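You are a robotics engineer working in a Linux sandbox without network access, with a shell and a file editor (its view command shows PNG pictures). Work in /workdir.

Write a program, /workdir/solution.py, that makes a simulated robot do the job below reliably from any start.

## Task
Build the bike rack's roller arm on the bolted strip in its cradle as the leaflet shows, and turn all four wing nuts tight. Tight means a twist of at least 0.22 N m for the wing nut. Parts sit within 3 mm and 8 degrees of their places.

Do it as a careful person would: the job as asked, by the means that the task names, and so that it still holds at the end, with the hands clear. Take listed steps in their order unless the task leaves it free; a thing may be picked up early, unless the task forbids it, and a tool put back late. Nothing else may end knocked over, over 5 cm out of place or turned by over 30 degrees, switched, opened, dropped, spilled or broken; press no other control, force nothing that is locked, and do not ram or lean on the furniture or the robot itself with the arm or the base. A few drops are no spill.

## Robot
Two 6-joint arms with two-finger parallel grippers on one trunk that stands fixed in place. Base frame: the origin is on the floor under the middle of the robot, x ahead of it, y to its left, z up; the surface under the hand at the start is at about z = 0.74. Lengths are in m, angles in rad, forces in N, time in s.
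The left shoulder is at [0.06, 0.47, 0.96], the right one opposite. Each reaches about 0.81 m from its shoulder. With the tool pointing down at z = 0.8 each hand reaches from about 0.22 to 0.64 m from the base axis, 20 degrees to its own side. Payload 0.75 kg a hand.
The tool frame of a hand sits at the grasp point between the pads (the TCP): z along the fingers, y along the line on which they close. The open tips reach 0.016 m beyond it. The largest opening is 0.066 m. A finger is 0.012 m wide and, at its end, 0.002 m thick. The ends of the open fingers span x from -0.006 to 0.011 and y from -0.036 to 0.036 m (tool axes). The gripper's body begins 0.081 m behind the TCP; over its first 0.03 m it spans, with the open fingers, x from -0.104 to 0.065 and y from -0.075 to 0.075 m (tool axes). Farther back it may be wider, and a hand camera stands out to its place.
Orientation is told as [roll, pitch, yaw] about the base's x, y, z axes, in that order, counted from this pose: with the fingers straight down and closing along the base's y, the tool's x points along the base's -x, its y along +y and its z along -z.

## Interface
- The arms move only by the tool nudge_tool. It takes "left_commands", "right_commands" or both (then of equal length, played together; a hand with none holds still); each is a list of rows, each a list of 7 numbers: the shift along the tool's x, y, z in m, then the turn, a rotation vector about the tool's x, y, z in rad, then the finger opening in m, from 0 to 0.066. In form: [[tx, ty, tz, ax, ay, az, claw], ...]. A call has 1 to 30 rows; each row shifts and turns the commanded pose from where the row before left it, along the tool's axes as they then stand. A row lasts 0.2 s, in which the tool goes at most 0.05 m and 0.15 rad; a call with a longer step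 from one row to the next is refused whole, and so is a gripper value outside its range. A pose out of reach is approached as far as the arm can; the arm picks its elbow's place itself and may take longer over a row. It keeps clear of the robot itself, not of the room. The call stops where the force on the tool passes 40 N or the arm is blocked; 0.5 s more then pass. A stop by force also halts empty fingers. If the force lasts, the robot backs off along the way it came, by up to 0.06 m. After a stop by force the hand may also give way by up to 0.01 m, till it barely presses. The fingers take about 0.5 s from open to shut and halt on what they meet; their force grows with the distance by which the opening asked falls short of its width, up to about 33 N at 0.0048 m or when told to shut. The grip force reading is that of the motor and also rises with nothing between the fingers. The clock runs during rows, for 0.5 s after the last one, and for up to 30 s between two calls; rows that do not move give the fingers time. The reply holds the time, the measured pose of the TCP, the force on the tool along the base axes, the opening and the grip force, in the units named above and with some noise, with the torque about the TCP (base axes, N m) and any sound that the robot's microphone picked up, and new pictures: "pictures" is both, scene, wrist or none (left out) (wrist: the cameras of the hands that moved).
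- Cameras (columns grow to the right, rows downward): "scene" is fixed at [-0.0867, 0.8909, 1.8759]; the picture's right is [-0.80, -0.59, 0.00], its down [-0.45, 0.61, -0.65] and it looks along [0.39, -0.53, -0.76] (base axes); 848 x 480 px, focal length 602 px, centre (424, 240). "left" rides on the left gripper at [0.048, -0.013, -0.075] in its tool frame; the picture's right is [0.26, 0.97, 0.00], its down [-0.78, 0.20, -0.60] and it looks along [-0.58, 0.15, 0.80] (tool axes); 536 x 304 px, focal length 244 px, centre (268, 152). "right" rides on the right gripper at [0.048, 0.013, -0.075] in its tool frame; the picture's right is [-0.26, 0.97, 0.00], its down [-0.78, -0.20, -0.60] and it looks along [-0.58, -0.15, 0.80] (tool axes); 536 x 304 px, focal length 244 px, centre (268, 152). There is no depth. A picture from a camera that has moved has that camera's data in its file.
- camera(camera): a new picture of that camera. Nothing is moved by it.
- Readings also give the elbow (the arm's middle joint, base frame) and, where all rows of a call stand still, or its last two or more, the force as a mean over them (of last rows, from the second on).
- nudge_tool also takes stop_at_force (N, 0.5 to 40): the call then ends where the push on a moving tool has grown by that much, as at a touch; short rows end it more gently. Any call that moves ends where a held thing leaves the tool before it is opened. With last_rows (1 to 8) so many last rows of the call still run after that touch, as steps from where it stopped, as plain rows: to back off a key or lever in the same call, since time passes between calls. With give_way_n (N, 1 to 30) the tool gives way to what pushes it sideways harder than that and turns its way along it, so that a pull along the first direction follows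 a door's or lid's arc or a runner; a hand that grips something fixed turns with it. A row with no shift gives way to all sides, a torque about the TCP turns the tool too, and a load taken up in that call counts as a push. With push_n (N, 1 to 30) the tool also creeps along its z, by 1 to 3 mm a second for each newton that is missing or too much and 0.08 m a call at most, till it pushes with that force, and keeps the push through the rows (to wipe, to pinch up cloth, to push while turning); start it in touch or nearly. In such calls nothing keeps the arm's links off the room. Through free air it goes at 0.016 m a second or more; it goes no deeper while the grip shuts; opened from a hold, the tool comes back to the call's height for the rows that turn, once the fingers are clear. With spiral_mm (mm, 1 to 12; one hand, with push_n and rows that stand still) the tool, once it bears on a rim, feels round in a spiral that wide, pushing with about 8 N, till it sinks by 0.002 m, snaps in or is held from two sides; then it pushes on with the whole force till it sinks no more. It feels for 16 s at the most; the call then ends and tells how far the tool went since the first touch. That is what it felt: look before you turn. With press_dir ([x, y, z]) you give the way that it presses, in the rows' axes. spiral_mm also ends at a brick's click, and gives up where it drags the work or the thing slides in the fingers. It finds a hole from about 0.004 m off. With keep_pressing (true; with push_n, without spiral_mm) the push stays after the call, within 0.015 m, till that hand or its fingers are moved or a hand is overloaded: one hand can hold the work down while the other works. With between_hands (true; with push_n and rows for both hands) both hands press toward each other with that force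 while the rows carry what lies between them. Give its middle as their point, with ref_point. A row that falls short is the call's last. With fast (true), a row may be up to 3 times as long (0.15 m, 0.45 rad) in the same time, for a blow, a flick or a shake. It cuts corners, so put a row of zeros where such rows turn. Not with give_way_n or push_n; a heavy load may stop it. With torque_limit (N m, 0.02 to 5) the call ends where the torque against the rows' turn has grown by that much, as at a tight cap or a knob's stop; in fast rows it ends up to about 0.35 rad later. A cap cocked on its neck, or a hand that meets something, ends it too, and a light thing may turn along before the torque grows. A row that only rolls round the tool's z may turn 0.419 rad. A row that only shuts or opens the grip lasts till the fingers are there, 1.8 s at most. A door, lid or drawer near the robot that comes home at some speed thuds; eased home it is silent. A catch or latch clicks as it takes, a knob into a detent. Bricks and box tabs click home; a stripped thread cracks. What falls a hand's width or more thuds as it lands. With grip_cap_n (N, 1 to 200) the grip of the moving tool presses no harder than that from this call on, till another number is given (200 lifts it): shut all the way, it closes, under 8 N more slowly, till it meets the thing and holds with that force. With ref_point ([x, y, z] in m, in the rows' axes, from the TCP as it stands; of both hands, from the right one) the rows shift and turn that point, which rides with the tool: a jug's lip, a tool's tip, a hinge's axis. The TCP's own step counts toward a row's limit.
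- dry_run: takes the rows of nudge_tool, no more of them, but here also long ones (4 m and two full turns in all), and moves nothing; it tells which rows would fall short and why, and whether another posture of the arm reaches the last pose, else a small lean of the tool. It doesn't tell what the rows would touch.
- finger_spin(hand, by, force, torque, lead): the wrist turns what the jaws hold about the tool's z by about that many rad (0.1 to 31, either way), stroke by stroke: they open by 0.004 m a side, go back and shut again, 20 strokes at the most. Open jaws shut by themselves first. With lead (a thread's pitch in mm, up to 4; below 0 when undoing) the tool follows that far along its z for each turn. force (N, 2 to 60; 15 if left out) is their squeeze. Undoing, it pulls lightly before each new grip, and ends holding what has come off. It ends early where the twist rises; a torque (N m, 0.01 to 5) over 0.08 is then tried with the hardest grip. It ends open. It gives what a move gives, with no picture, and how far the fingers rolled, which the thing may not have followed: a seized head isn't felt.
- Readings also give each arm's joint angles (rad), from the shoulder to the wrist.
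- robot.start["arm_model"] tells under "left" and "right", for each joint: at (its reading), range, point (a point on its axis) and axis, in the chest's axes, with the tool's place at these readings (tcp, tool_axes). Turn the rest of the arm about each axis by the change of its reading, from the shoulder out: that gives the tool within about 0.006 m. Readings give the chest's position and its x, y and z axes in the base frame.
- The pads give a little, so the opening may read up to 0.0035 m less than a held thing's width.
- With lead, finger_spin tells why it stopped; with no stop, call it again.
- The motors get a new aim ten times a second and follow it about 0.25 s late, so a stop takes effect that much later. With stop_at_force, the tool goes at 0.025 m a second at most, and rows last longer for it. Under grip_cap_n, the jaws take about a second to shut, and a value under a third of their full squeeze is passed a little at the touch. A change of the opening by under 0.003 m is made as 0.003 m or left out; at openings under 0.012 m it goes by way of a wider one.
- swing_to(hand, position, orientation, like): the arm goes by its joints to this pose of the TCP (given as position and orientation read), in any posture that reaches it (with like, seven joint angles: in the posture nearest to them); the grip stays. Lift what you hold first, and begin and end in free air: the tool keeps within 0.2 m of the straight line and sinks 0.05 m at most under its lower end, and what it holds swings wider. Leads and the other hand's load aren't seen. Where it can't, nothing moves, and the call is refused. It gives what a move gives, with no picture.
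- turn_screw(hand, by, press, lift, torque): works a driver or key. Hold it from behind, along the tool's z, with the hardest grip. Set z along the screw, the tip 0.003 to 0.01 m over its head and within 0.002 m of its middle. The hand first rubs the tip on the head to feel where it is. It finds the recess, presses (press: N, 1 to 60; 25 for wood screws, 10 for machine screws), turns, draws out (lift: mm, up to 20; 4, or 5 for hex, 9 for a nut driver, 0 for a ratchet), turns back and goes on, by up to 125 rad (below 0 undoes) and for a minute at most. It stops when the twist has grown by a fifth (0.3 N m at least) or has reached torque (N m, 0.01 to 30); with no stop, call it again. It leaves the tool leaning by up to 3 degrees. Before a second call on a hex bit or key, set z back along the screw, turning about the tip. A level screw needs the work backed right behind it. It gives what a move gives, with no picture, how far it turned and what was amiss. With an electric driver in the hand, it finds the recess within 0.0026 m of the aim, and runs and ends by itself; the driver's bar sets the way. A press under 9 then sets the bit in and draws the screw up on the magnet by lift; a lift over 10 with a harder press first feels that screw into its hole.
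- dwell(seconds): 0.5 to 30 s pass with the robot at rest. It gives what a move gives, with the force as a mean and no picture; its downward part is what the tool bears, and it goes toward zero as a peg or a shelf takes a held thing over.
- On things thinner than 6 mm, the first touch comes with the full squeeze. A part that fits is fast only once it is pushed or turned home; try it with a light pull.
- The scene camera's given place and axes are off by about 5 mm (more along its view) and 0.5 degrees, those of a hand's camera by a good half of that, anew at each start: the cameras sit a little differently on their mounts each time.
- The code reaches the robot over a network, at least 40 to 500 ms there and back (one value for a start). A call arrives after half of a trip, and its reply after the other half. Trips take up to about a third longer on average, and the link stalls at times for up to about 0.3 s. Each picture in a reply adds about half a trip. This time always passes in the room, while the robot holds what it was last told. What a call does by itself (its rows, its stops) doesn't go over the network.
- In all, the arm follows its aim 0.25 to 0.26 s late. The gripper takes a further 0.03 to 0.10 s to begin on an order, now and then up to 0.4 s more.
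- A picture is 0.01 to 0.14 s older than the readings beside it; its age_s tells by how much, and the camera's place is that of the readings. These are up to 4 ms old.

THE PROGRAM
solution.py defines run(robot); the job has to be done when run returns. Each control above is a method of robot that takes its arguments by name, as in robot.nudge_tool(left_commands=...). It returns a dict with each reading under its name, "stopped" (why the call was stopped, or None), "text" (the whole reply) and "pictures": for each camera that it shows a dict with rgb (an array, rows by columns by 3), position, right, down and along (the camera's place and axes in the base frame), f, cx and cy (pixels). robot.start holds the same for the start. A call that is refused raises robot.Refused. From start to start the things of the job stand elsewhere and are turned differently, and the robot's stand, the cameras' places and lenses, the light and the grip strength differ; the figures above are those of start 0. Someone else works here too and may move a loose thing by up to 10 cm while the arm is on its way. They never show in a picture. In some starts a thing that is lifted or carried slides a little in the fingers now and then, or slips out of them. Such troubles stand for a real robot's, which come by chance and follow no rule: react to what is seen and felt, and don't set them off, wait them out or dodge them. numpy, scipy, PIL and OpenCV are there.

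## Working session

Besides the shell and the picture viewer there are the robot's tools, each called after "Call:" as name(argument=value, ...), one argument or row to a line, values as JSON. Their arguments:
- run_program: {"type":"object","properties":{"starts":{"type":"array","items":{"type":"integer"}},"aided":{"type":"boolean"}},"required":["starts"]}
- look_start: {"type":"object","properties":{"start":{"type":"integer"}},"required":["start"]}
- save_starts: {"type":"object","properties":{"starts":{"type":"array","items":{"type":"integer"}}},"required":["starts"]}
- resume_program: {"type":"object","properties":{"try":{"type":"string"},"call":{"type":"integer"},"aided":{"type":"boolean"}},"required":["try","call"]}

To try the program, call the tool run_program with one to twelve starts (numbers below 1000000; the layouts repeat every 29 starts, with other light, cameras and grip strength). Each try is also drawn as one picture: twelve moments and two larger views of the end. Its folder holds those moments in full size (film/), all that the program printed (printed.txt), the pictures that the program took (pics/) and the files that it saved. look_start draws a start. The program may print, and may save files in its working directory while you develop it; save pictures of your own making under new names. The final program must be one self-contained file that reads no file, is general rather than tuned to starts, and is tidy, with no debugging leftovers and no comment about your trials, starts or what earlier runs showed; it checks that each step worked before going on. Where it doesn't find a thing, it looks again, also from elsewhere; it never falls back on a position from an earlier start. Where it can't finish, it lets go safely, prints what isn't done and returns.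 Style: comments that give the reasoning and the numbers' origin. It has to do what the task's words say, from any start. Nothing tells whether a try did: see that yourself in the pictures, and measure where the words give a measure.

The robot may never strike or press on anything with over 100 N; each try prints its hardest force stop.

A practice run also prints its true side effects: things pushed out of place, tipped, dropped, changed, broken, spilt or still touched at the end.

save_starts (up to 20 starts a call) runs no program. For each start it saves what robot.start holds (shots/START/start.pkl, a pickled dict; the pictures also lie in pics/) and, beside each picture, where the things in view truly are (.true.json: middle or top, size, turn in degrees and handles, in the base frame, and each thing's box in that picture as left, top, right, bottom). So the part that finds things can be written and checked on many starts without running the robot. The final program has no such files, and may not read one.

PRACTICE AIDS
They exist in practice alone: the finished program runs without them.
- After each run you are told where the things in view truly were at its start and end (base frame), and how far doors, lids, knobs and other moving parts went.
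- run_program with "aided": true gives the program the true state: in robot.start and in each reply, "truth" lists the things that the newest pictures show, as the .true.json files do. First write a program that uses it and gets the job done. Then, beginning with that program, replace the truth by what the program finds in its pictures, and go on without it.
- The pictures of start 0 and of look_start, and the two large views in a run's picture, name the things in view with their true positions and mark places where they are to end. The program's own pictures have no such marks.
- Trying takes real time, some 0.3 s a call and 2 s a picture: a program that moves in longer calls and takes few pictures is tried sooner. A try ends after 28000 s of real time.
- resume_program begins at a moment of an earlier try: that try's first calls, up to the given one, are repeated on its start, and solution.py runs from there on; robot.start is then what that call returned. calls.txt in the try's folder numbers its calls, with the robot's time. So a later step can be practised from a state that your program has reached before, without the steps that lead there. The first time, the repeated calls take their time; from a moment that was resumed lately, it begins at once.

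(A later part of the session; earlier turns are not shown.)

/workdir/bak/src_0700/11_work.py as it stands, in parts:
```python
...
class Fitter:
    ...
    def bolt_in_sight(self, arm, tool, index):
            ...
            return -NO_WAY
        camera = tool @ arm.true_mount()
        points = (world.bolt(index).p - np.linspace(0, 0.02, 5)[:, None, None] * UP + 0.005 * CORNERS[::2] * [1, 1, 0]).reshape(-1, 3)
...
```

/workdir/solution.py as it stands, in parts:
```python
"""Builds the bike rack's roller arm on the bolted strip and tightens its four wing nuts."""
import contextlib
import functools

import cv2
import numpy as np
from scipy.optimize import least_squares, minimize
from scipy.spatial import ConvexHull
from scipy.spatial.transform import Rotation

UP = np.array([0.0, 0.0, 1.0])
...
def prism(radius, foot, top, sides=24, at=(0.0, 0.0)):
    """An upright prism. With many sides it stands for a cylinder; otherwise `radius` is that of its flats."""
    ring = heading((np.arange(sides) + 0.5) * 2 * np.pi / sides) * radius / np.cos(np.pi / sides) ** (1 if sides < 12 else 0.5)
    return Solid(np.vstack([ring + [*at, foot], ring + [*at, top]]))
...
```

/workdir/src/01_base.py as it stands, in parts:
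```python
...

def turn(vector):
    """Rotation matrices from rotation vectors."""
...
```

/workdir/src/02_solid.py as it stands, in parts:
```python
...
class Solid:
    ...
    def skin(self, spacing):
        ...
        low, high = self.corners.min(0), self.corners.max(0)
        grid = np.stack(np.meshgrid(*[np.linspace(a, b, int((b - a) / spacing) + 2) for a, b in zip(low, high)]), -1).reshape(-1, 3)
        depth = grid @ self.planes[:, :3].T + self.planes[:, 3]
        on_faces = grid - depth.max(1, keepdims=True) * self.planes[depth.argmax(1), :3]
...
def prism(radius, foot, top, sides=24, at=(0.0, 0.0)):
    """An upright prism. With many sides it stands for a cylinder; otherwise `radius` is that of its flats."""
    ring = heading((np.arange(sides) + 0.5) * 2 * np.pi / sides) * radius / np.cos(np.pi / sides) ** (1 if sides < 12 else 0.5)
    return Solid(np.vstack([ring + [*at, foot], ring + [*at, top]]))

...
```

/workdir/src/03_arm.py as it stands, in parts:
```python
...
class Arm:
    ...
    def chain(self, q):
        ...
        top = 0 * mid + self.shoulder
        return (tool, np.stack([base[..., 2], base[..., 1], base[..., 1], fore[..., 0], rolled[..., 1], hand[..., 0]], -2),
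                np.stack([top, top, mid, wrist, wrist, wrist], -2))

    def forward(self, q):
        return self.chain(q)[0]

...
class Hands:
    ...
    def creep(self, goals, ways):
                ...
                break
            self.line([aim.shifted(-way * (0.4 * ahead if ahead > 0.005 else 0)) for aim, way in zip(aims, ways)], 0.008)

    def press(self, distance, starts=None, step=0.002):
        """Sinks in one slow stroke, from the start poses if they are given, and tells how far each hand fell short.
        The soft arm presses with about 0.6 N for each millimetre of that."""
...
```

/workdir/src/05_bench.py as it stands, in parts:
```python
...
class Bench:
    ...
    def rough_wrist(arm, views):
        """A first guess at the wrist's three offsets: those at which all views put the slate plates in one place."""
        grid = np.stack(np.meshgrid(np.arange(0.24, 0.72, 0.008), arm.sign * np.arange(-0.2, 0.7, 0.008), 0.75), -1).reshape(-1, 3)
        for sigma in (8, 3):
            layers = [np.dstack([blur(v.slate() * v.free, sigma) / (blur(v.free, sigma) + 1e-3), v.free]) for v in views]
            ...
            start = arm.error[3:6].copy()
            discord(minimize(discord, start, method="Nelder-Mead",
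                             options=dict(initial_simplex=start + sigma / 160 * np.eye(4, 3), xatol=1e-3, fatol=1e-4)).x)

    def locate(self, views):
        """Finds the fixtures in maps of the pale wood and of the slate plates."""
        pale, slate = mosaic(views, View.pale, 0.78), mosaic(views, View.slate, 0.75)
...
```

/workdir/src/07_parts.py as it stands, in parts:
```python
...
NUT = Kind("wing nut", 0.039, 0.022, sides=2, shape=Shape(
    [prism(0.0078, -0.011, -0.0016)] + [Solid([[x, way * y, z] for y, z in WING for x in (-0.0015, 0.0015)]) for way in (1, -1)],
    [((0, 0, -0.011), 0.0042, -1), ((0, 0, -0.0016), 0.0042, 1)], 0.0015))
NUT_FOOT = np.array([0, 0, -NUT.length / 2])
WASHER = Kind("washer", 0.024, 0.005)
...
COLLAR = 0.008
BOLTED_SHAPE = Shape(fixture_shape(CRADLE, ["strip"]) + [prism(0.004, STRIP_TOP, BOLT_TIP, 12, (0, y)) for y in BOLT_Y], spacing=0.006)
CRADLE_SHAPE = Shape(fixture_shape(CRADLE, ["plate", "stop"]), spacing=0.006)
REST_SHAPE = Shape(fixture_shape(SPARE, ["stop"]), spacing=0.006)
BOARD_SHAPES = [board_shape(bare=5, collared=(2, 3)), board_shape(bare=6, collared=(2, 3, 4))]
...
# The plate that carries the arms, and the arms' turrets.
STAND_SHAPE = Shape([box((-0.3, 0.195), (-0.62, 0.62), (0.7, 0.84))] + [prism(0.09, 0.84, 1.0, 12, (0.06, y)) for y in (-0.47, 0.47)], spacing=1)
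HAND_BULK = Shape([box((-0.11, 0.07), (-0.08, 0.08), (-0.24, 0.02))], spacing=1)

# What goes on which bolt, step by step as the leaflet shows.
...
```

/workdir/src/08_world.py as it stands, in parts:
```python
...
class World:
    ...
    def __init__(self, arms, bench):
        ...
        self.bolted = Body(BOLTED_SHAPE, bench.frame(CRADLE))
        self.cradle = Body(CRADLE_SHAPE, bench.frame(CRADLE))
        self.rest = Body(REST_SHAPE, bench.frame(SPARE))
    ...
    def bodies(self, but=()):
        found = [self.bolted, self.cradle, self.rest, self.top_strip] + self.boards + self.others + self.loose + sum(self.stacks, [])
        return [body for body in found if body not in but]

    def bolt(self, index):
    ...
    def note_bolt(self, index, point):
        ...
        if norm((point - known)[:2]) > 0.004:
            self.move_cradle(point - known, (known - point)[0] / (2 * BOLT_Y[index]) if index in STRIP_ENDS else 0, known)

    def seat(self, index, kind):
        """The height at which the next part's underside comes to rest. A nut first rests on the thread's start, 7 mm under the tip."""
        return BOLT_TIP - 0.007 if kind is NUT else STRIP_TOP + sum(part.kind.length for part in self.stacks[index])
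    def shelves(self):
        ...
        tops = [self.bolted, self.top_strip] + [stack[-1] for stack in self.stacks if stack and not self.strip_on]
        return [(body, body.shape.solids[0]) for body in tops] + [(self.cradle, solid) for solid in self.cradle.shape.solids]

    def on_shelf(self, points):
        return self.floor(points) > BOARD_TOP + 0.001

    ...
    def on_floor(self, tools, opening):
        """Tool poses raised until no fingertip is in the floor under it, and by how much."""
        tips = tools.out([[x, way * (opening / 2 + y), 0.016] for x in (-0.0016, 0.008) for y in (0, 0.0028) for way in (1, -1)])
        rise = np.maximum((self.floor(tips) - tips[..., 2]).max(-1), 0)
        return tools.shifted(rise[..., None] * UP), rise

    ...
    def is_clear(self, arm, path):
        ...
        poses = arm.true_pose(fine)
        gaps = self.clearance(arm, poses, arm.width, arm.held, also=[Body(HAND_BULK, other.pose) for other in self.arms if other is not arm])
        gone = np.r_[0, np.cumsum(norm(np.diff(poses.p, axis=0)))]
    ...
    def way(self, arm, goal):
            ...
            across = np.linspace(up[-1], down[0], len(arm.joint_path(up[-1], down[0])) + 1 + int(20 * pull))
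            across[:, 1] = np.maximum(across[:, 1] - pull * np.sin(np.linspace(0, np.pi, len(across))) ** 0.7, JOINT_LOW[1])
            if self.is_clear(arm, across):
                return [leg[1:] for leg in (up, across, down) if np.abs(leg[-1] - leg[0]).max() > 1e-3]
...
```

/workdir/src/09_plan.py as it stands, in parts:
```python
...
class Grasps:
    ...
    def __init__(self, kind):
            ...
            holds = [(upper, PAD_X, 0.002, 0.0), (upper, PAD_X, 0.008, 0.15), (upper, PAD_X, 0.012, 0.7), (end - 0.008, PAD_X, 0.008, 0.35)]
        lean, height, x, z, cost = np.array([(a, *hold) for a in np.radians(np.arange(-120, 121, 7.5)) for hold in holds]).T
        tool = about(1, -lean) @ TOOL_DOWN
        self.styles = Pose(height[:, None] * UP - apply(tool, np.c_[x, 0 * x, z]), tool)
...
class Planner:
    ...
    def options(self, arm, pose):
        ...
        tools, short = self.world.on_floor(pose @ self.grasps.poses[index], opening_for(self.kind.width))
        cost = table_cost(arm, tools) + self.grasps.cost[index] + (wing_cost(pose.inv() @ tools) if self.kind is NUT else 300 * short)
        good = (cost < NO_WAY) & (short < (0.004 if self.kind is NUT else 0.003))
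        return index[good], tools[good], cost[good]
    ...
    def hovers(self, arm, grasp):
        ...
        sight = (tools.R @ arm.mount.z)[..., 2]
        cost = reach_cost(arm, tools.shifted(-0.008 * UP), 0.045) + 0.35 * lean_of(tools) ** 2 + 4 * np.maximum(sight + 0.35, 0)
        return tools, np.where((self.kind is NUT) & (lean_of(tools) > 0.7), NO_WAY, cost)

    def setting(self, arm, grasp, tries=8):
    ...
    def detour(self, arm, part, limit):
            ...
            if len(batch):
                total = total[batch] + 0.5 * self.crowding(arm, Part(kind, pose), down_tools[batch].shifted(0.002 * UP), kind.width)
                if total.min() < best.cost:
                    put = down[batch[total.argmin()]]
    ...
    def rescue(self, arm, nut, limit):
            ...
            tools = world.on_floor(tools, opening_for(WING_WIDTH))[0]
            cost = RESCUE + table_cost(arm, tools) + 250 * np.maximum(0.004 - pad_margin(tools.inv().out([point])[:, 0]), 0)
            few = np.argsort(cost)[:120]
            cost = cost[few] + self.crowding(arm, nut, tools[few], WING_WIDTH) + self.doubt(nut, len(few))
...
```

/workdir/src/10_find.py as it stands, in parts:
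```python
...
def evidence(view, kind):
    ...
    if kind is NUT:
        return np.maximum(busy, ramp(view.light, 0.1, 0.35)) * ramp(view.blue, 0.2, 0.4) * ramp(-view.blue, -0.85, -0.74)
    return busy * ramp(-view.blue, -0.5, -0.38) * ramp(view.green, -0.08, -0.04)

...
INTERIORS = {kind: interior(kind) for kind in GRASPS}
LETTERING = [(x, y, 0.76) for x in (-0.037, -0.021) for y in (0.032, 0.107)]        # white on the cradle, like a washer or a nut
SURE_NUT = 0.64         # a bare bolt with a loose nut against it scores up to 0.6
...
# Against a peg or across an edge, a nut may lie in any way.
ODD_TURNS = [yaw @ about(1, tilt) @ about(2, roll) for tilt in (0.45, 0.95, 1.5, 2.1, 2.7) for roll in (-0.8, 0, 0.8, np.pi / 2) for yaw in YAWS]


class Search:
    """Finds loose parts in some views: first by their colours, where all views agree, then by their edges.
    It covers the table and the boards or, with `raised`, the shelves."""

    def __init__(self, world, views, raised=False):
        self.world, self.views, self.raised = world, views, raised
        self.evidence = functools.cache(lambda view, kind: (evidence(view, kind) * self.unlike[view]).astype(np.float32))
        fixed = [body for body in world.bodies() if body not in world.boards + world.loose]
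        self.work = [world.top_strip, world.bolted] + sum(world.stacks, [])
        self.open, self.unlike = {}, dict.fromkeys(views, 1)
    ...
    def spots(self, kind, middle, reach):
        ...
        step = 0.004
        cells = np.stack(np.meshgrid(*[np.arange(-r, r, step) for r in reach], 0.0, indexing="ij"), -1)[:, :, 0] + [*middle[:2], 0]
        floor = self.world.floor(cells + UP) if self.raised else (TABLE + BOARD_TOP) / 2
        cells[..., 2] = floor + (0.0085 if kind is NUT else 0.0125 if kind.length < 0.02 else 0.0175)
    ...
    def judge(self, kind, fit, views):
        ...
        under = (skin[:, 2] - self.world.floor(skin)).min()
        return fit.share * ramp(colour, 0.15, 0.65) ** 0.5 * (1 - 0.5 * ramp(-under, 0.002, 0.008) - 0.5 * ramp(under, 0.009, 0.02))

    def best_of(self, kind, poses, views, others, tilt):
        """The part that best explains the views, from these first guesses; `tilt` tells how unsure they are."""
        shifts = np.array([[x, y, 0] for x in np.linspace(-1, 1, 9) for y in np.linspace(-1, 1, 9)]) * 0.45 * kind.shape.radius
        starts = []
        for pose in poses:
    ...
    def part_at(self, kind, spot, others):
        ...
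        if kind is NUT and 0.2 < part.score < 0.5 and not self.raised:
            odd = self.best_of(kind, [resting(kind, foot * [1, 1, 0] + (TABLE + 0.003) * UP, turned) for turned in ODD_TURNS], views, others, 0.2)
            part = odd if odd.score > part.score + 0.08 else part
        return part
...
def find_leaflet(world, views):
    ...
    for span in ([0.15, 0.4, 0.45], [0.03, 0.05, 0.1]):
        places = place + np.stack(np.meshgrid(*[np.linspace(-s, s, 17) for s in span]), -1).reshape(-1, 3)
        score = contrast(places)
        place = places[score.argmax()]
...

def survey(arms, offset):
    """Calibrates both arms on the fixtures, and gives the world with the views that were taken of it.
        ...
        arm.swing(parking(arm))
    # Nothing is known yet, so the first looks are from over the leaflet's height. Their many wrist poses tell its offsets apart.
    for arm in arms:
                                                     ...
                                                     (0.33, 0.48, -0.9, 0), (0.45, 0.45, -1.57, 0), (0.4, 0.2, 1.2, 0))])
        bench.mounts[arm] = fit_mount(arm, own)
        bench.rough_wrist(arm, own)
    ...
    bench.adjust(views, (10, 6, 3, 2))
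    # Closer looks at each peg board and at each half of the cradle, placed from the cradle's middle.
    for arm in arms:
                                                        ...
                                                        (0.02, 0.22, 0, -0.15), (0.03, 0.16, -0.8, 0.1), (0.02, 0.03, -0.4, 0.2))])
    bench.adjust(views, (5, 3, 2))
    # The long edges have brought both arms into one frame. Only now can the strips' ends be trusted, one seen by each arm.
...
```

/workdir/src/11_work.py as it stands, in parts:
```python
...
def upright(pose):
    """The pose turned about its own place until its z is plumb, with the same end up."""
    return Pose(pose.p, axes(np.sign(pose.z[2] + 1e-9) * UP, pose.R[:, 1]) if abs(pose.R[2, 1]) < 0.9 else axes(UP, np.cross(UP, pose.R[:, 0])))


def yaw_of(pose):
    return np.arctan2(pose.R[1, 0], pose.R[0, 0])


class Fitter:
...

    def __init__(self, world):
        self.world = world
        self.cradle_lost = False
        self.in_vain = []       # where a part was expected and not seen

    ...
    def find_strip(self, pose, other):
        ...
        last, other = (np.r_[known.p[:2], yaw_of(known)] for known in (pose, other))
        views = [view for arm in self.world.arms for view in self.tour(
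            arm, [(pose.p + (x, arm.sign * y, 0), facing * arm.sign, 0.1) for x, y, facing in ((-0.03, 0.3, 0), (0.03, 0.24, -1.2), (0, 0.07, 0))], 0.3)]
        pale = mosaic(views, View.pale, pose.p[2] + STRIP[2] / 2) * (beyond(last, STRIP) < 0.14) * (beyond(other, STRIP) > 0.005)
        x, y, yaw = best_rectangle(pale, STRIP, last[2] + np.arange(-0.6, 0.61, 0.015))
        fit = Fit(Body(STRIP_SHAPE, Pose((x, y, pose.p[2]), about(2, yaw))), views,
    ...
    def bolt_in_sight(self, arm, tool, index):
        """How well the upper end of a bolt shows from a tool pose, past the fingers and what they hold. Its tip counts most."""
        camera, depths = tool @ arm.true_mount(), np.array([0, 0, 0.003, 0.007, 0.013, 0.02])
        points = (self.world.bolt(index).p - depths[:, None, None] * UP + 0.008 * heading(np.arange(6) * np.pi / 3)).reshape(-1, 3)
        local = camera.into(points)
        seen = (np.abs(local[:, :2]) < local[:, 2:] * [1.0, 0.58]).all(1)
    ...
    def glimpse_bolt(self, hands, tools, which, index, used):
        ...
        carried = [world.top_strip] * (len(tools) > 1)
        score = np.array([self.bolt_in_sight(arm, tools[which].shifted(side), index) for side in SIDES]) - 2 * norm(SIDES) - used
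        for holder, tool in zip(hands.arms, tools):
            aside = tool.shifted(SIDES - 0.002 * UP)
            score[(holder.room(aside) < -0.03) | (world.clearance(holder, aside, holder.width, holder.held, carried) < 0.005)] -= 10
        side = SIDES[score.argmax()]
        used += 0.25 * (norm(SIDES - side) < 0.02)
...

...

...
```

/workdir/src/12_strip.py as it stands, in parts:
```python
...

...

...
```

```bash
cd /workdir && for f in src/*.py; do mv $f.new $f; done; python3 - <<'E'
from sub import sub
sub('02',[("        grid = np.stack(np.meshgrid(*[np.linspace(a, b","        depth = grid",
"        grid = lattice(*[np.linspace(a, b, int((b - a) / spacing) + 2) for a, b in zip(low, high)])\n"),
("    ring = heading((np.arange(sides) + 0.5)","    return Solid(np.vstack([ring +",
"    reach = radius / np.cos(np.pi / sides) ** (1 if sides < 12 else 0.5)\n    ring = reach * heading((np.arange(sides) + 0.5) * 2 * np.pi / sides)\n")])
sub('01',[("def turn(vector):",'def lattice(*ranges):\n    """All combinations of these ranges, one to a row."""\n    return np.stack(np.meshgrid(*ranges), -1).reshape(-1, len(ranges))\n\n\ndef turn(vector):')])
sub('03',[("        return (tool,\n","\n    def forward","""        axis = [base[..., 2], base[..., 1], base[..., 1], fore[..., 0], rolled[..., 1], hand[..., 0]]
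        return tool, np.stack(axis, -2), np.stack([top, top, mid, wrist, wrist, wrist], -2)
"""),
("            self.line([aim.shifted(-way * (0.4","\n    def press","""            short = 0.4 * ahead if ahead > 0.005 else 0
            self.line([aim.shifted(-short * way) for aim, way in zip(aims, ways)], 0.008)
""")])
sub('05',[("        grid = np.stack(np.meshgrid(np.arange(0.24","        for sigma in (8, 3)","        grid = lattice(np.arange(0.24, 0.72, 0.008), arm.sign * np.arange(-0.2, 0.7, 0.008), 0.75)\n"),
("            discord(minimize(discord","\n    def locate","""            options = dict(initial_simplex=start + sigma / 160 * np.eye(4, 3), xatol=1e-3, fatol=1e-4)
            discord(minimize(discord, start, method="Nelder-Mead", options=options).x)
""")])
sub('07',[("    [prism(0.0078, -0.011, -0.0016)] + [Solid","    [((0, 0, -0.011)","""    [prism(0.0078, -0.011, -0.0016)]
    + [Solid([[x, way * y, z] for y, z in WING for x in (-0.0015, 0.0015)]) for way in (1, -1)],
"""),
("BOLTED_SHAPE = ","CRADLE_SHAPE","""BOLTED_SHAPE = Shape(fixture_shape(CRADLE, ["strip"])
                     + [prism(0.004, STRIP_TOP, BOLT_TIP, 12, (0, y)) for y in BOLT_Y], spacing=0.006)
"""),
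("STAND_SHAPE = ","HAND_BULK","""STAND_SHAPE = Shape([box((-0.3, 0.195), (-0.62, 0.62), (0.7, 0.84))]
                    + [prism(0.09, 0.84, 1.0, 12, (0.06, y)) for y in (-0.47, 0.47)], spacing=1)
""")])
sub('08',[("        found = [self.bolted, self.cradle","        return [body for body in found","""        found = [self.bolted, self.cradle, self.rest, self.top_strip]
        found += self.boards + self.others + self.loose + sum(self.stacks, [])
"""),
("            self.move_cradle(point - known, (known","\n    def seat","""            swing = (known - point)[0] / (2 * BOLT_Y[index]) if index in STRIP_ENDS else 0
            self.move_cradle(point - known, swing, known)
"""),
("        return [(body, body.shape.solids[0]) for body in tops]","\n    def on_shelf","""        return ([(body, body.shape.solids[0]) for body in tops]
                + [(self.cradle, solid) for solid in self.cradle.shape.solids])
"""),
("        tips = tools.out([[x, way","        rise = np.maximum((self.floor","""        tips = tools.out([[x, way * (opening / 2 + y), 0.016]
                          for x in (-0.0016, 0.008) for y in (0, 0.0028) for way in (1, -1)])
"""),
("            across[:, 1] = np.maximum(","            if self.is_clear(arm, across)","""            bend = pull * np.sin(np.linspace(0, np.pi, len(across))) ** 0.7
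            across[:, 1] = np.maximum(across[:, 1] - bend, JOINT_LOW[1])
""")])
sub('09',[("        lean, height, x, z, cost = np.array","        tool = about(1, -lean)","""        leans = np.radians(np.arange(-120, 121, 7.5))
        lean, height, x, z, cost = np.array([(lean, *hold) for lean in leans for hold in holds]).T
"""),
("        cost = table_cost(arm, tools) + self.grasps.cost[index]","        good = (cost","""        hold = wing_cost(pose.inv() @ tools) if self.kind is NUT else 300 * short
        cost = table_cost(arm, tools) + self.grasps.cost[index] + hold
"""),
("        cost = reach_cost(arm, tools.shifted(-0.008 * UP),","        return tools, np.where","""        cost = reach_cost(arm, tools.shifted(-0.008 * UP), 0.045)
        cost += 0.35 * lean_of(tools) ** 2 + 4 * np.maximum(sight + 0.35, 0)
"""),
("                total = total[batch] + 0.5 * self.crowding","                if total.min() < best.cost","""                crowded = self.crowding(arm, Part(kind, pose), down_tools[batch].shifted(0.002 * UP), kind.width)
                total = total[batch] + 0.5 * crowded
"""),
("            cost = RESCUE + table_cost(arm,","            few = np.argsort(cost)[:120]","""            margin = pad_margin(tools.inv().out([point])[:, 0])
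            cost = RESCUE + table_cost(arm, tools) + 250 * np.maximum(0.004 - margin, 0)
""")])
sub('10',[("        return np.maximum(busy, ramp(view.light","    return busy *","""        grey = ramp(view.blue, 0.2, 0.4) * ramp(-view.blue, -0.85, -0.74)
        return np.maximum(busy, ramp(view.light, 0.1, 0.35)) * grey
"""),
("LETTERING = ","SURE_NUT","""# The cradle's lettering is white, like a washer or a nut.
LETTERING = [(x, y, 0.76) for x in (-0.037, -0.021) for y in (0.032, 0.107)]
"""),
("ODD_TURNS = ","\n\nclass Search","""ODD_TURNS = [yaw @ about(1, tilt) @ about(2, roll)
             for tilt in (0.45, 0.95, 1.5, 2.1, 2.7) for roll in (-0.8, 0, 0.8, np.pi / 2) for yaw in YAWS]
"""),
("        self.evidence = functools.cache","        fixed = [","""        self.evidence = functools.cache(
            lambda view, kind: (evidence(view, kind) * self.unlike[view]).astype(np.float32))
"""),
("        cells = np.stack(np.meshgrid(*[np.arange(-r","        floor = self.world","""        cells = np.dstack(np.meshgrid(*[np.arange(-r, r, step) for r in reach], 0.0, indexing="ij")) + [*middle[:2], 0]
"""),
("        return fit.share * ramp(colour","\n    def best_of","""        resting_well = 1 - 0.5 * ramp(-under, 0.002, 0.008) - 0.5 * ramp(under, 0.009, 0.02)
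        return fit.share * ramp(colour, 0.15, 0.65) ** 0.5 * resting_well
"""),
("        shifts = np.array([[x, y, 0] for x in np.linspace","        starts = []","""        steps = np.linspace(-1, 1, 9) * 0.45 * kind.shape.radius
        shifts = np.array([[x, y, 0] for x in steps for y in steps])
"""),
("            odd = self.best_of(kind","            part = odd if","""            poses = [resting(kind, foot * [1, 1, 0] + (TABLE + 0.003) * UP, turned) for turned in ODD_TURNS]
            odd = self.best_of(kind, poses, views, others, 0.2)
"""),
("        places = place + np.stack(","        score = contrast","        places = place + lattice(*[np.linspace(-s, s, 17) for s in span])\n"),
("    # Nothing is known yet","        bench.mounts[arm]","""    for arm in arms:
        own = visit(arm, [Pose((x, arm.sign * y, 1.05), about(2, arm.sign * facing) @ about(1, -tilt) @ TOOL_DOWN)
                          for x, y, facing, tilt in FIRST_LOOKS])
"""),
("    # Closer looks at each peg board","    bench.adjust(views, (5, 3, 2))","""    for arm in arms:
        middle = np.r_[bench.places[CRADLE, :2], 0.755]
        views += visit(arm, [look_pose(arm, middle + (x, arm.sign * y, 0), arm.sign * facing, 0.29, tilt)
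                             for x, y, facing, tilt in CLOSER_LOOKS])
"""),
("def survey(arms, offset):",'''# Viewpoints of the left arm (the right one's are mirrored): x, y, and the hand's facing and tilt. While nothing is known,
# they are the tool's places, higher than the leaflet; their many wrist poses tell the wrist's offsets apart.
FIRST_LOOKS = ((0.3, 0.22, 0, 0), (0.42, 0.22, 0, 0), (0.46, 0.42, 0, 0.2),
               (0.33, 0.48, -0.9, 0), (0.45, 0.45, -1.57, 0), (0.4, 0.2, 1.2, 0))
# The closer looks aim at points of a peg board and of one half of the cradle, counted from the cradle's middle.
CLOSER_LOOKS = ((-0.165, 0.39, 0, 0), (-0.025, 0.39, 0, 0), (0.115, 0.39, 0, 0),
                (0.05, 0.48, -1.5, 0), (-0.05, 0.27, -1.5, 0), (-0.1, 0.36, 1.0, 0.2),
                (0.02, 0.22, 0, -0.15), (0.03, 0.16, -0.8, 0.1), (0.02, 0.03, -0.4, 0.2))


def survey(arms, offset):''')])
sub('11',[("    return Pose(pose.p, axes(np.sign(pose.z[2] + 1e-9)","\n\ndef yaw_of","""    if abs(pose.R[2, 1]) > 0.9:
        return Pose(pose.p, axes(UP, np.cross(UP, pose.R[:, 0])))
    return Pose(pose.p, axes(np.sign(pose.z[2] + 1e-9) * UP, pose.R[:, 1]))
"""),
("        views = [view for arm in self.world.arms for view in self.tour(","        x, y, yaw = best_rectangle","""        views = []
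        for arm in self.world.arms:
            sights = [(pose.p + (x, arm.sign * y, 0), facing * arm.sign, 0.1)
                      for x, y, facing in ((-0.03, 0.3, 0), (0.03, 0.24, -1.2), (0, 0.07, 0))]
            views += self.tour(arm, sights, 0.3)
        pale = mosaic(views, View.pale, pose.p[2] + STRIP[2] / 2)
        pale *= (beyond(last, STRIP) < 0.14) & (beyond(other, STRIP) > 0.005)
"""),
("        points = (self.world.bolt(index).p - depths","        local = camera.into","""        ring = self.world.bolt(index).p + 0.008 * heading(np.arange(6) * np.pi / 3)
        points = np.vstack([ring - depth * UP for depth in (0, 0, 0.003, 0.007, 0.013, 0.02)])
"""),
("        camera, depths = tool @ arm.true_mount(), np.array([0, 0, 0.003, 0.007, 0.013, 0.02])","        camera = tool @ arm.true_mount()"),
("        score = np.array([self.bolt_in_sight","        for holder, tool in zip","""        score = np.array([self.bolt_in_sight(arm, tools[which].shifted(side), index) for side in SIDES])
        score -= 2 * norm(SIDES) + used
"""),
("            score[(holder.room(aside)","        side = SIDES[score","""            gap = world.clearance(holder, aside, holder.width, holder.held, carried)
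            score[(holder.room(aside) < -0.03) | (gap < 0.005)] -= 10
"""),
("            return [upright(Pose(bolt.p + shift","\n        def offsets","""            rise = (BOLT_TIP - BOLT_TOP + height + kind.length / 2) * UP
            return [upright(Pose(bolt.p + shift + rise, turned @ arm.held.pose.R)) @ arm.held.pose.inv()
                    for arm, bolt, turned, shift in zip(arms, bolts, tool_axes, shifts)]
"""),
("        for rocks, turns, least in (([0]","            starts = [guess","""        widely = (-0.1, -0.066, -0.033, 0.033, 0.066, 0.1)
        for rocks, turns, least in (([0], [0], 0.45), ([0], yaws[1:], 0.5), (widely, yaws, 0.6)):
"""),
("            fit = max((Fit(Part(kind, start), [view]","            dbg(\"seat\"","""            fits = [Fit(Part(kind, start), [view], unsure, world.stacks[index] + [world.bolted]) for start in starts]
            fit = max(fits, key=lambda fit: fit.share)
"""),
("        tool = world.on_floor(resting(kind, stop.p","        hands.creep([tool.shifted(0.004","""        down = resting(kind, stop.p * [1, 1, 0] + TABLE * UP, tool.R @ held.pose.R)
        tool = world.on_floor(down @ held.pose.inv(), opening)[0]
""")])
sub('12',[("    inward, along, across, flip = ","    turned = about(1, across)","""    inward, along, across, flip = lattice((-0.014, 0.004, 0.024, 0.045, 0.07, 0.1), np.radians(np.arange(-50, 51, 10)),
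                                          np.radians(np.arange(-15, 16, 5)), (-1, 1)).T
"""),
("    places = [(0, here)] + [(0.5","    for cost, place in places","""    places, askew = [(0, here)], turn_vector(here.R)[2]
    places += [(0.5 + 3 * far, here.shifted([-0.005, -first[0].sign * far, 0]).turned(-share * askew * UP))
               for far in (0, 0.03, 0.06, 0.09, 0.12) for share in (0, 1)]
    obstacles = world.bodies([world.top_strip, world.rest])
"""),
("        if place is here or min(","    if best[1] is None","""        if place is not here and min(body.gap(place.out(skin), 0.01).min() for body in obstacles) < 0.004:
            continue
        far, far_grasp = strip_grasp(world, *second, [place], best[0] - cost - 0.2)
        if far_grasp:
            near, near_grasp = strip_grasp(world, *first, [here, place], best[0] - cost - far)
            if near_grasp:
                best = (cost + far + near, [(*first, near_grasp), (*second, far_grasp)], place)
"""),
("        if not is_down(look(arm)) and not any(","            raise Trouble(\"the top strip does not lie","""        sights = [(bolt.p, facing * arm.sign, 0.15) for facing in (0, -1.2)]
        if not is_down(look(arm)) and not any(map(is_down, self.tour(arm, sights, 0.15))):
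"""),
("    way_back = {}       # for each hand, the poses through which it has lifted the strip\n","""    def __init__(self, world):
        super().__init__(world)
        self.way_back = {}      # for each hand, the poses through which it has lifted the strip
""")])
sub('13',[("            if joint_room((arm.motors_for","                return arm, z","""            motors = arm.motors_for(backed(Pose(point, axes(z, [0, 1, 0])), [0, LIFT]))
            if joint_room(motors * [1, 1, 1, 1, 1, 0]).min() > 0.02:        # the spin is chosen later
"""),
("        score, pose = self.fit_nut(index, guess","        nut.pose = pose.shifted((np.clip","""        height, lean = 0.002 if len(views) > 1 else 0.0003, 0.12 if nut.turns < 1 else 0.03
        score, pose = self.fit_nut(index, guess, views, height, lean)
""")])
E
python3 -c "
import numpy as np
a=np.dstack(np.meshgrid(np.arange(3),np.arange(4),0.0,indexing='ij')); b=np.stack(np.meshgrid(np.arange(3),np.arange(4),0.0,indexing='ij'),-1)[:,:,0]; print((a==b).all(),a.shape)"
grep -n '.\{121,\}' src/*.py | grep -v 'dbg(' | cut -c5-
```

```text
True (3, 4, 3)
02_solid.py:62:    """Convex solids, and the mouths of holes (middle, radius, +1 facing up or -1 down), with points on all their edges."""
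03_arm.py:229:        """Comes up to the goals along `ways` in ever shorter steps, each of which also corrects the error across. It never
03_arm.py:230:        goes back: joints that keep their direction follow within 0.6 mm, whereas one that reverses lags by millimetres."""
08_world.py:85:        """The height at which the next part's underside comes to rest. A nut first rests on the thread's start, 7 mm under the tip."""
08_world.py:89:        """The flat tops that a dropped part may land on, besides the table and the boards: each a body and one of its solids."""
08_world.py:161:        """Takes the tool to a pose. A long leg may end a centimetre off, so the last step starts from fresh readings."""
09_plan.py:36:    """What it costs an arm to work at these poses and to rise from them: nothing while its joints are well inside their limits."""
09_plan.py:126:        """The grasps that an arm can reach on a part lying at this pose: their numbers, the tool's poses, and a first cost."""
09_plan.py:136:        """Random costs for so many grasps on a part that has been missed before, so that the same one isn't tried for ever."""
09_plan.py:143:        # The camera has to look down at the strip to tell where the bolt is. A nut needs the best of views, as it sits on the tip only.
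09_plan.py:277:        """A part that is hemmed in or too far off for any grasp is drawn 4 cm under the shut fingertips, to where it has more room."""
10_find.py:44:        # Upright or on its head; on a wing's edge; on the side of its hub and one wing; on its hub and both wing tips, also over an edge.
10_find.py:170:        """Up to the wanted number of each kind. Those that are easiest to tell come first; each then hides what is behind it."""
10_find.py:192:    ground = [[-0.012, y, TABLE] for y in np.linspace(-0.2, 0.2, 7)] + [[0.52 * h, y, TABLE + h] for h in (0.012, 0.05, 0.1) for y in (-0.225, 0.225)]
10_find.py:226:# Viewpoints of the left arm (the right one's are mirrored): x, y, and the hand's facing and tilt. While nothing is known,
10_find.py:265:    # The long edges have brought both arms into one frame. Only now can the strips' ends be trusted, one seen by each arm.
11_work.py:62:        """Adds the parts of a kind that these views show and that aren't known yet. Every close look that was in vain counts against a place."""
11_work.py:100:        """Finds a strip within 0.14 m of its last pose, apart from the other strip: in a map of the pale wood, then by its edges.
11_work.py:124:        # The stacks may hide the strip's ends. Its place along its length shows better in what stands on it and round it.
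11_work.py:163:        """Takes a last look at a part from close by. Gives the tool's pose on it, or None if it lies otherwise than was planned for."""
11_work.py:217:        # The pads give by up to 3.5 mm; an eight-sided part is 3 mm wider over its corners; a wing may turn flat between them.
11_work.py:295:        """How well the upper end of a bolt shows from a tool pose, past the fingers and what they hold. Its tip counts most."""
11_work.py:306:        """Right over a bolt, the part hides its end. So the hands step aside from these poses, for one of them to see it.
11_work.py:325:        """Brings the hole under each hand over its bolt and presses it on. Gives the bolts' poses as the hands see them,
11_work.py:329:        # As it begins to sink, the arm drifts ahead by a millimetre or so. The aim allows for that, and more after a miss.
11_work.py:342:            """How far the part's underside is below the tips (0 if it is beside one or askew), and each hole's offset."""
11_work.py:348:            # A nut has under 2 mm of play. One that seems farther off may hang on the tip's flank, and must be deeper to count.
11_work.py:373:            # the hole's rim is on the tip's flank, and a further push takes it on. Pushed hard, a nut spins out of the fingers.
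11_work.py:415:        """How surely some views show a nut on a bolt (0: not at all), and its pose. `height` and `lean` tell how unsure those are."""
11_work.py:438:        """Whether a view shows such a part, turned in one of these ways, as the next one on a bolt. If so, it is noted."""
11_work.py:456:        """Looks from other sides whether such a part is the next one on a bolt. If not, it may have fallen beside it."""
11_work.py:538:                    # A part that is nowhere on the table may be on the bolt after all, and this elsewhere than was thought.
12_strip.py:13:    """The best hold on one end of the top strip at all these places, and on the bolts: its cost, and the tool's pose in that
13_nuts.py:32:    # The lower fingertip stays 4 mm or more over the nut's foot, and the tool's axis meets the nut's half way up the wings.
13_nuts.py:103:        """Turns on in steps that can't overshoot: a seated nut takes up to 6 N m per rad. Tells whether the torque was reached.
13_nuts.py:159:        """Tightening one nut may draw the strip down from under another. So they are tried in turn, until none has given way since."""
```

```bash
cd /workdir && python3 - <<'E'
from sub import sub
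import glob,re,textwrap
sub('10',[("    ground = [[-0.012, y, TABLE] for y in np.linspace(-0.2, 0.2, 7)] + [[","    ground = [[-0.012, y, TABLE] for y in np.linspace(-0.2, 0.2, 7)]\n    ground += [[")])
def flow(text,first,rest,end=''):
    # prefer a break at a sentence's end where it costs no further line
    plain=textwrap.wrap(text+end,120,initial_indent=first,subsequent_indent=rest,break_on_hyphens=False)
    if len(plain)==2:
        best=None
        for pat in (r'(?<=\.) ',r'(?<=[;:]) ',r'(?<=,) '):
            for m in re.finditer(pat,text):
                a,b=first+text[:m.start()],rest+text[m.end():]+end
                if len(a)<=120 and len(b)<=120 and len(a)>50 and len(b)>28: best=[a,b]
            if best: return best
        if len(plain[1].strip())<25: return textwrap.wrap(text+end,100,initial_indent=first,subsequent_indent=rest,break_on_hyphens=False)
    return plain
for f in sorted(glob.glob('src/*.py')):
    L=open(f).read().split('\n'); out=[]; i=0
    while i<len(L):
        s=L[i].lstrip(); ind=L[i][:len(L[i])-len(s)]; j=i
        if s.startswith('"""'):
            while not (L[j].rstrip().endswith('"""') and (j>i or len(s)>3)): j+=1
            blk=L[i:j+1]
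            if max(map(len,blk))>120: blk=flow(' '.join(x.strip() for x in blk)[3:-3],ind+'"""',ind,'"""')
        elif s.startswith('# ') and not s.startswith('# ---'):
            while j+1<len(L) and L[j+1].startswith(ind+'# '): j+=1
            blk=L[i:j+1]
            if max(map(len,blk))>120: blk=flow(' '.join(x.strip()[2:] for x in blk),ind+'# ',ind+'# ')
        else: blk=[L[i]]
        out+=blk; i=j+1
    open(f,'w').write('\n'.join(out))
sub('01',[('"""Builds the bike rack\'s roller arm on the bolted strip and tightens its four wing nuts."""','''"""Builds the bike rack's roller arm on the bolted strip and tightens its four wing nuts.

The arms' readings are off by millimetres and degrees, while the holes have only a millimetre or two of play. So:
1. Both hand cameras survey the table. The edges of the strips and boards calibrate the arms and place the fixtures.
2. Each part is looked at from close by, taken, and measured in the fingers. The same camera then measures the bolt,
   so that only their offset matters. A part that can't go on as it lies is first put down in a better way.
3. Both hands lower the top strip over the four bolts.
4. Each wing nut is set on its bolt, run down with the open fingers as a fork, and pulled tight by the wrist's torque.
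A step that fails raises Trouble. The hand is then emptied, the part is sought again, and the step is repeated.
"""''')])
E
grep -n '.\{121,\}' src/*.py | grep -v 'dbg(' | cut -c5-
cat > final.sh <<'E'
#!/bin/bash
cat src/*.py | grep -v '^\s*dbg(' > solution.py && python3 -m py_compile solution.py && echo built final && wc -l solution.py && grep -c dbg solution.py
E
chmod +x final.sh; ./final.sh
python3 - <<'E'
# unused names, crude
import ast,re,collections
s=open('/workdir/solution.py').read(); t=ast.parse(s)
cnt=collections.Counter()
for n in ast.walk(t):
    if isinstance(n,ast.Name) and isinstance(n.ctx,ast.Load): cnt[n.id]+=1
    if isinstance(n,ast.Attribute) and isinstance(n.ctx,ast.Load): cnt[n.attr]+=1
for n in ast.walk(t):
    if isinstance(n,(ast.FunctionDef,ast.ClassDef)) and not cnt[n.name] and not n.name.startswith('__'): print('unused def',n.name)
    if isinstance(n,ast.Attribute) and isinstance(n.ctx,ast.Store) and not cnt[n.attr]: print('unused attr',n.attr,n.lineno)
for n in t.body:
    if isinstance(n,ast.Assign):
        for x in ast.walk(n):
            if isinstance(x,ast.Name) and isinstance(x.ctx,ast.Store) and not cnt[x.id]: print('unused global',x.id)
for f in ast.walk(t):
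    if isinstance(f,ast.FunctionDef):
        loads={x.id for x in ast.walk(f) if isinstance(x,ast.Name) and isinstance(x.ctx,ast.Load)}
        st={x.id for x in ast.walk(f) if isinstance(x,ast.Name) and isinstance(x.ctx,ast.Store)}|{a.arg for a in f.args.args}
        u=st-loads-{'_','self'}
        if u: print(f.name,u)
import builtins
defined=set(dir(builtins))|{x.id for x in ast.walk(t) if isinstance(x,ast.Name) and isinstance(x.ctx,ast.Store)}|{x.name for x in ast.walk(t) if isinstance(x,(ast.FunctionDef,ast.ClassDef))}|{a.arg for a in ast.walk(t) if isinstance(a,ast.arg)}|{a.asname or a.name for a in ast.walk(t) if isinstance(a,ast.alias)}|{'trouble'}
print('undefined',{x.id for x in ast.walk(t) if isinstance(x,ast.Name)}-defined)
E
grep -n "\.bolt(" src/*.py | grep -v "world.bolt\|self.bolt" ; grep -n "bench.bolt" src/*.py
```

```text
built final
2870 solution.py
0
unused def wrap
unused def run
unused attr squeeze 358
run {'name'}
undefined set()
```

```bash
cd /workdir && grep -n "self.bolt(\|squeeze" src/0[35]*.py; python3 - <<'E'
from sub import sub
sub('01',[("def wrap(angle","def heading","")])
sub('03',[('self.width, self.squeeze = float(get("width")), float(get("grasp_force"))','self.width = float(get("width"))')])
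sub('05',[("    def bolt(self, index, z=BOLT_TOP):","    def first_hit","")])
sub('14',[("""            name, step, arguments = steps[0]
            dbg("state", fitter.world, name)
""","""            _, step, arguments = steps[0]
            dbg("state", fitter.world, _)
""")])
E
./final.sh; cat > replay.py <<'E'
# feeds the logged replies of a run to solution.py and tells where its commands first differ
import sys,pickle,glob,numpy as np,time
src=open('/workdir/solution.py').read(); G={'__name__':'sol'}; exec(compile(src,'solution.py','exec'),G)
L=pickle.load(open(glob.glob('/workdir/runs/%s/log.pkl'%sys.argv[1])[0],'rb'))
class Done(BaseException): pass
class Rb:
    start=L[0][2]; i=0; worst=0; bad=0
    class Refused(Exception): pass
    def nudge_tool(s,**kw):
        s.i+=1
        if s.i>=len(L): raise Done('log ended')
        old=L[s.i][1]
        same=set(old)==set(kw) and all(np.shape(old[k])==np.shape(kw[k]) for k in kw)
        d=max(np.abs(np.array(old[k])-kw[k]).max() for k in kw if k.endswith('commands')) if same else 9
        if d>1e-4:
            s.bad+=1; print('differs at',s.i,d)
            if s.bad>6: raise Done('diverged')
        return L[s.i][2]
r=Rb(); t=time.time()
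try: G['run'](r)
except Done as e: print(e)
print(sys.argv[1],'calls',r.i,'of',len(L)-1,'time',round(time.time()-t))
E
(OMP_NUM_THREADS=1 python3 replay.py 040_start60 > /tmp/r1.txt 2>&1 &  OMP_NUM_THREADS=1 python3 replay.py 040_start67 > /tmp/r2.txt 2>&1; wait); cut -c1-200 /tmp/r1.txt /tmp/r2.txt
```

```text
src/03_arm.py:106:        self.width, self.squeeze = float(get("width")), float(get("grasp_force"))
built final
2863 solution.py
0
differs at 101 9
differs at 102 9
differs at 105 0.08853674024731295
differs at 106 9
differs at 107 9
differs at 108 9
differs at 112 9
diverged
040_start60 calls 112 of 1400 time 94
differs at 466 0.0006576929511513674
differs at 467 0.0029247407638797185
differs at 470 0.000816494252906308
differs at 471 0.0014086492644586057
differs at 472 0.0025523482036751144
differs at 473 9
differs at 474 0.051000000000000004
diverged
040_start67 calls 474 of 1690 time 118
```

```bash
cd /workdir && cat bak/src_1510/*.py | grep -v '^\s*dbg(' > /tmp/old.py; sed -i "s#src=open('/workdir/solution.py')#src=open(sys.argv[2] if len(sys.argv)>2 else '/workdir/solution.py')#" replay.py; (OMP_NUM_THREADS=1 timeout 170 python3 -u replay.py 040_start60 /tmp/old.py > /tmp/r1.txt 2>&1 &  OMP_NUM_THREADS=1 timeout 170 python3 -u replay.py 040_start67 /tmp/old.py > /tmp/r2.txt 2>&1; wait); cut -c1-200 /tmp/r1.txt /tmp/r2.txt; python3 d.py 040_start60 all 95 103 | cut -c1-150;  python3 d.py 040_start67 all 462 468 | cut -c1-150
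```

```text
97 seat washer share=0.63 count=32 now=[-1.3 0.2 -0.7][0 0 0]
97 move washer 3 right cost=0.00 at=[0.412 -0.344 0.760]t0 stop=None tool=[0.413 -0.347 0.770]t180
99 arrived off=[0.2 0.1 0.6]
102 arrived off=[-0.3 0.3 -0.5]
103 recognise washer scores=0.76 shares=0.85 now=[-0.2 0.5 -0.0][-2 -1 0]
462 strip down share=0.71 now=[1.4 -0.2 -2.2][-0 -0 0]
462 move wing nut 0 left cost=0.00 at=[0.398 0.504 0.760]t0 stop=None tool=[0.398 0.507 0.771]t180
464 arrived off=[-0.7 0.3 -0.7]
467 arrived off=[0.1 -0.7 0.1]
468 recognise wing nut scores=0.57 0.55 shares=0.65 0.65 now=[-1.1 0.8 0.3][0 -1 -0] [-1.0 0.7 0.7][0 -0 -0]
```

```bash
cd /workdir && python3 - <<'E'
s=open('solution.py').read()
a="ring = reach * heading((np.arange(sides) + 0.5) * 2 * np.pi / sides)"
assert a in s
s=s.replace(a,"ring = heading((np.arange(sides) + 0.5) * 2 * np.pi / sides) * radius / np.cos(np.pi / sides) ** (1 if sides < 12 else 0.5)")
a="cost += 0.35 * lean_of(tools) ** 2 + 4 * np.maximum(sight + 0.35, 0)"
assert a in s
s=s.replace(a,"cost = cost + 0.35 * lean_of(tools) ** 2 + 4 * np.maximum(sight + 0.35, 0)")
a="score -= 2 * norm(SIDES) + used"
s=s.replace(a,"score = score - 2 * norm(SIDES) - used")
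open('/tmp/new.py','w').write(s)
s=s.replace("depth -= 0.0022 *","depth -= 0 *").replace("norm(off[:2]) < 0.015","True")
open('/tmp/new2.py','w').write(s)
E
(OMP_NUM_THREADS=1 timeout 550 python3 -u replay.py 040_start60 /tmp/new.py > /tmp/r1.txt 2>&1 &  OMP_NUM_THREADS=1 timeout 550 python3 -u replay.py 040_start67 /tmp/new2.py > /tmp/r2.txt 2>&1; wait); cut -c1-200 /tmp/r1.txt /tmp/r2.txt
```

```text
Trying again: a move was stopped: stopped in row 3 (left hand): the held thing left the tool; the commanded pose is now the measured one.
Trying again: the wing nut has slipped out of the left hand.
differs at 1130 0.0023392153719341067
Trying again: a move was stopped: stopped in row 9 (left hand): the force on the tool passed its limit at 40 N (the readings are from after the stop); the commanded pose is now the measured one.
Trying again: the wing nut is not to be seen on its bolt.
Trying again: a bolt is not to be seen where it was.
```

```bash
cd /workdir && ./b.sh full && df -h /workdir | tail -1 && du -sh runs
```

```text
built full
/dev/vda        252G   14G   68G  17% /
12G	runs
```

Call:
run_program(
  starts=[100,101,102,103,104,105,106,107,108,109,110,111],
  aided=true,
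)

```text
start 100: the simulator could not run this start; take another

start 101: the simulator could not run this start; take another

start 102: the simulator could not run this start; take another

start 103: the simulator could not run this start; take another

start 104: the simulator could not run this start; take another

start 105: the simulator could not run this start; take another

start 106: the simulator could not run this start; take another

start 107: the simulator could not run this start; take another

start 108: the simulator could not run this start; take another

start 109: the simulator could not run this start; take another

start 110: the simulator could not run this start; take another

start 111: the simulator could not run this start; take another
```

```bash
cd /workdir; ls runs | tail -5; ls -la runs/041* 2>/dev/null | head -20; free -g; ps aux --sort=-%cpu | head -5 | cut -c1-150
```

```text
041_start107
041_start108
041_start109
041_start110
041_start111
runs/041_start100:
total 172
drwxr-xr-x   4 agent agent   4096 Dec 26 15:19 .
drwxr-xr-x 133 agent agent   4096 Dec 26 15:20 ..
drwxr-xr-x   2 agent agent   4096 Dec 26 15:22 .link
drwxr-xr-x   2 agent agent   4096 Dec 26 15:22 pics
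-rw-r--r--   1 agent agent      0 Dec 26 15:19 printed.txt
-rw-r--r--   1 agent agent 158436 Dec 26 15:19 solution.py

runs/041_start101:
total 172
drwxr-xr-x   4 agent agent   4096 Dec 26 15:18 .
drwxr-xr-x 133 agent agent   4096 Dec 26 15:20 ..
drwxr-xr-x   2 agent agent   4096 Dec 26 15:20 .link
drwxr-xr-x   2 agent agent   4096 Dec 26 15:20 pics
-rw-r--r--   1 agent agent      0 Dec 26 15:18 printed.txt
-rw-r--r--   1 agent agent 158436 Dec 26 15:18 solution.py

runs/041_start102:
total 172
               total        used        free      shared  buff/cache   available
Mem:               3           0           3           0           0           3
Swap:              0           0           0
USER       PID %CPU %MEM    VSZ   RSS TTY      STAT START   TIME COMMAND
agent    14647 50.0  0.1   7112  4232 ?        R    15:41   0:00 ps aux --sort=-%cpu
agent    14639 12.5  0.0   5776  2840 ?        S    15:41   0:00 bash /dev/fd/3
root     13024  0.4  0.0      0     0 ?        I    15:41   0:00 [kdamond.0]
```

Call:
look_start(
  start=100,
)

```text
time_s: 0.0
left_position: [0.2863, -0.0213, 0.981]
left_orientation: [0.017, 0.01, -0.005]
left_force: [0.4, -1.0, 0.3]
left_wrist_torque: [-0.04, -0.03, 0.01]
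left_width: 0.066
left_grasp_force: 0.0
left_joint angles: [1.138, 0.747, 0.0, 0.686, 0.003, 1.728, 1.131]
left_elbow: [0.1639, 0.2451, 1.1389]
right_position: [0.3723, -0.3685, 1.0634]
right_orientation: [-0.005, 0.012, 0.002]
right_force: [0.5, -0.1, 0.5]
right_wrist_torque: [-0.02, 0.0, -0.02]
right_width: 0.066
right_grasp_force: 0.0
right_joint angles: [0.314, -0.094, 0.0, 1.669, 0.0, 1.581, 0.312]
right_elbow: [0.0898, -0.4599, 1.2639]
chest position: [0.0001, 0.0001, 0.9602]
chest axes: [[1.0, 0.0, 0.0], [0.0, 1.0, 0.0], [0.0, 0.0, 1.0]]
pictures: runs/042_start100/pics/000_scene.png, runs/042_start100/pics/000_right.png, runs/042_start100/pics/000_left.png
```

```bash
cd /workdir && for d in runs/041_*; do echo $d $(ls $d/pics | wc -l) $(ls $d/pics | tail -1) $(stat -c %y $d/pics | cut -c12-19) $(stat -c %y $d/solution.py | cut -c12-19); done; dmesg 2>/dev/null | tail -8 | cut -c1-200; free -m; du -sh /tmp
```

```text
runs/041_start100 66 083_right.png 15:22:06 15:19:23
runs/041_start101 66 083_right.png 15:20:53 15:18:45
runs/041_start102 66 083_right.png 15:21:40 15:19:14
runs/041_start103 66 083_right.png 15:23:03 15:20:05
runs/041_start104 66 083_right.png 15:22:03 15:19:27
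runs/041_start105 64 081_right.png 15:20:57 15:18:45
runs/041_start106 66 084_right.png 15:23:07 15:20:06
runs/041_start107 66 083_right.png 15:22:42 15:19:56
runs/041_start108 66 083_right.png 15:20:36 15:18:37
runs/041_start109 66 083_right.png 15:23:07 15:20:07
runs/041_start110 66 084_right.png 15:20:53 15:18:44
runs/041_start111 66 083_right.png 15:22:04 15:19:26
               total        used        free      shared  buff/cache   available
Mem:            3984         360        3646          13         202        3623
Swap:              0           0           0
2.4M	/tmpdu: cannot read directory '/tmp/bash_tool_24ef57ce-8875-4ef9-b225-1850a9be1fba': Permission denied
```

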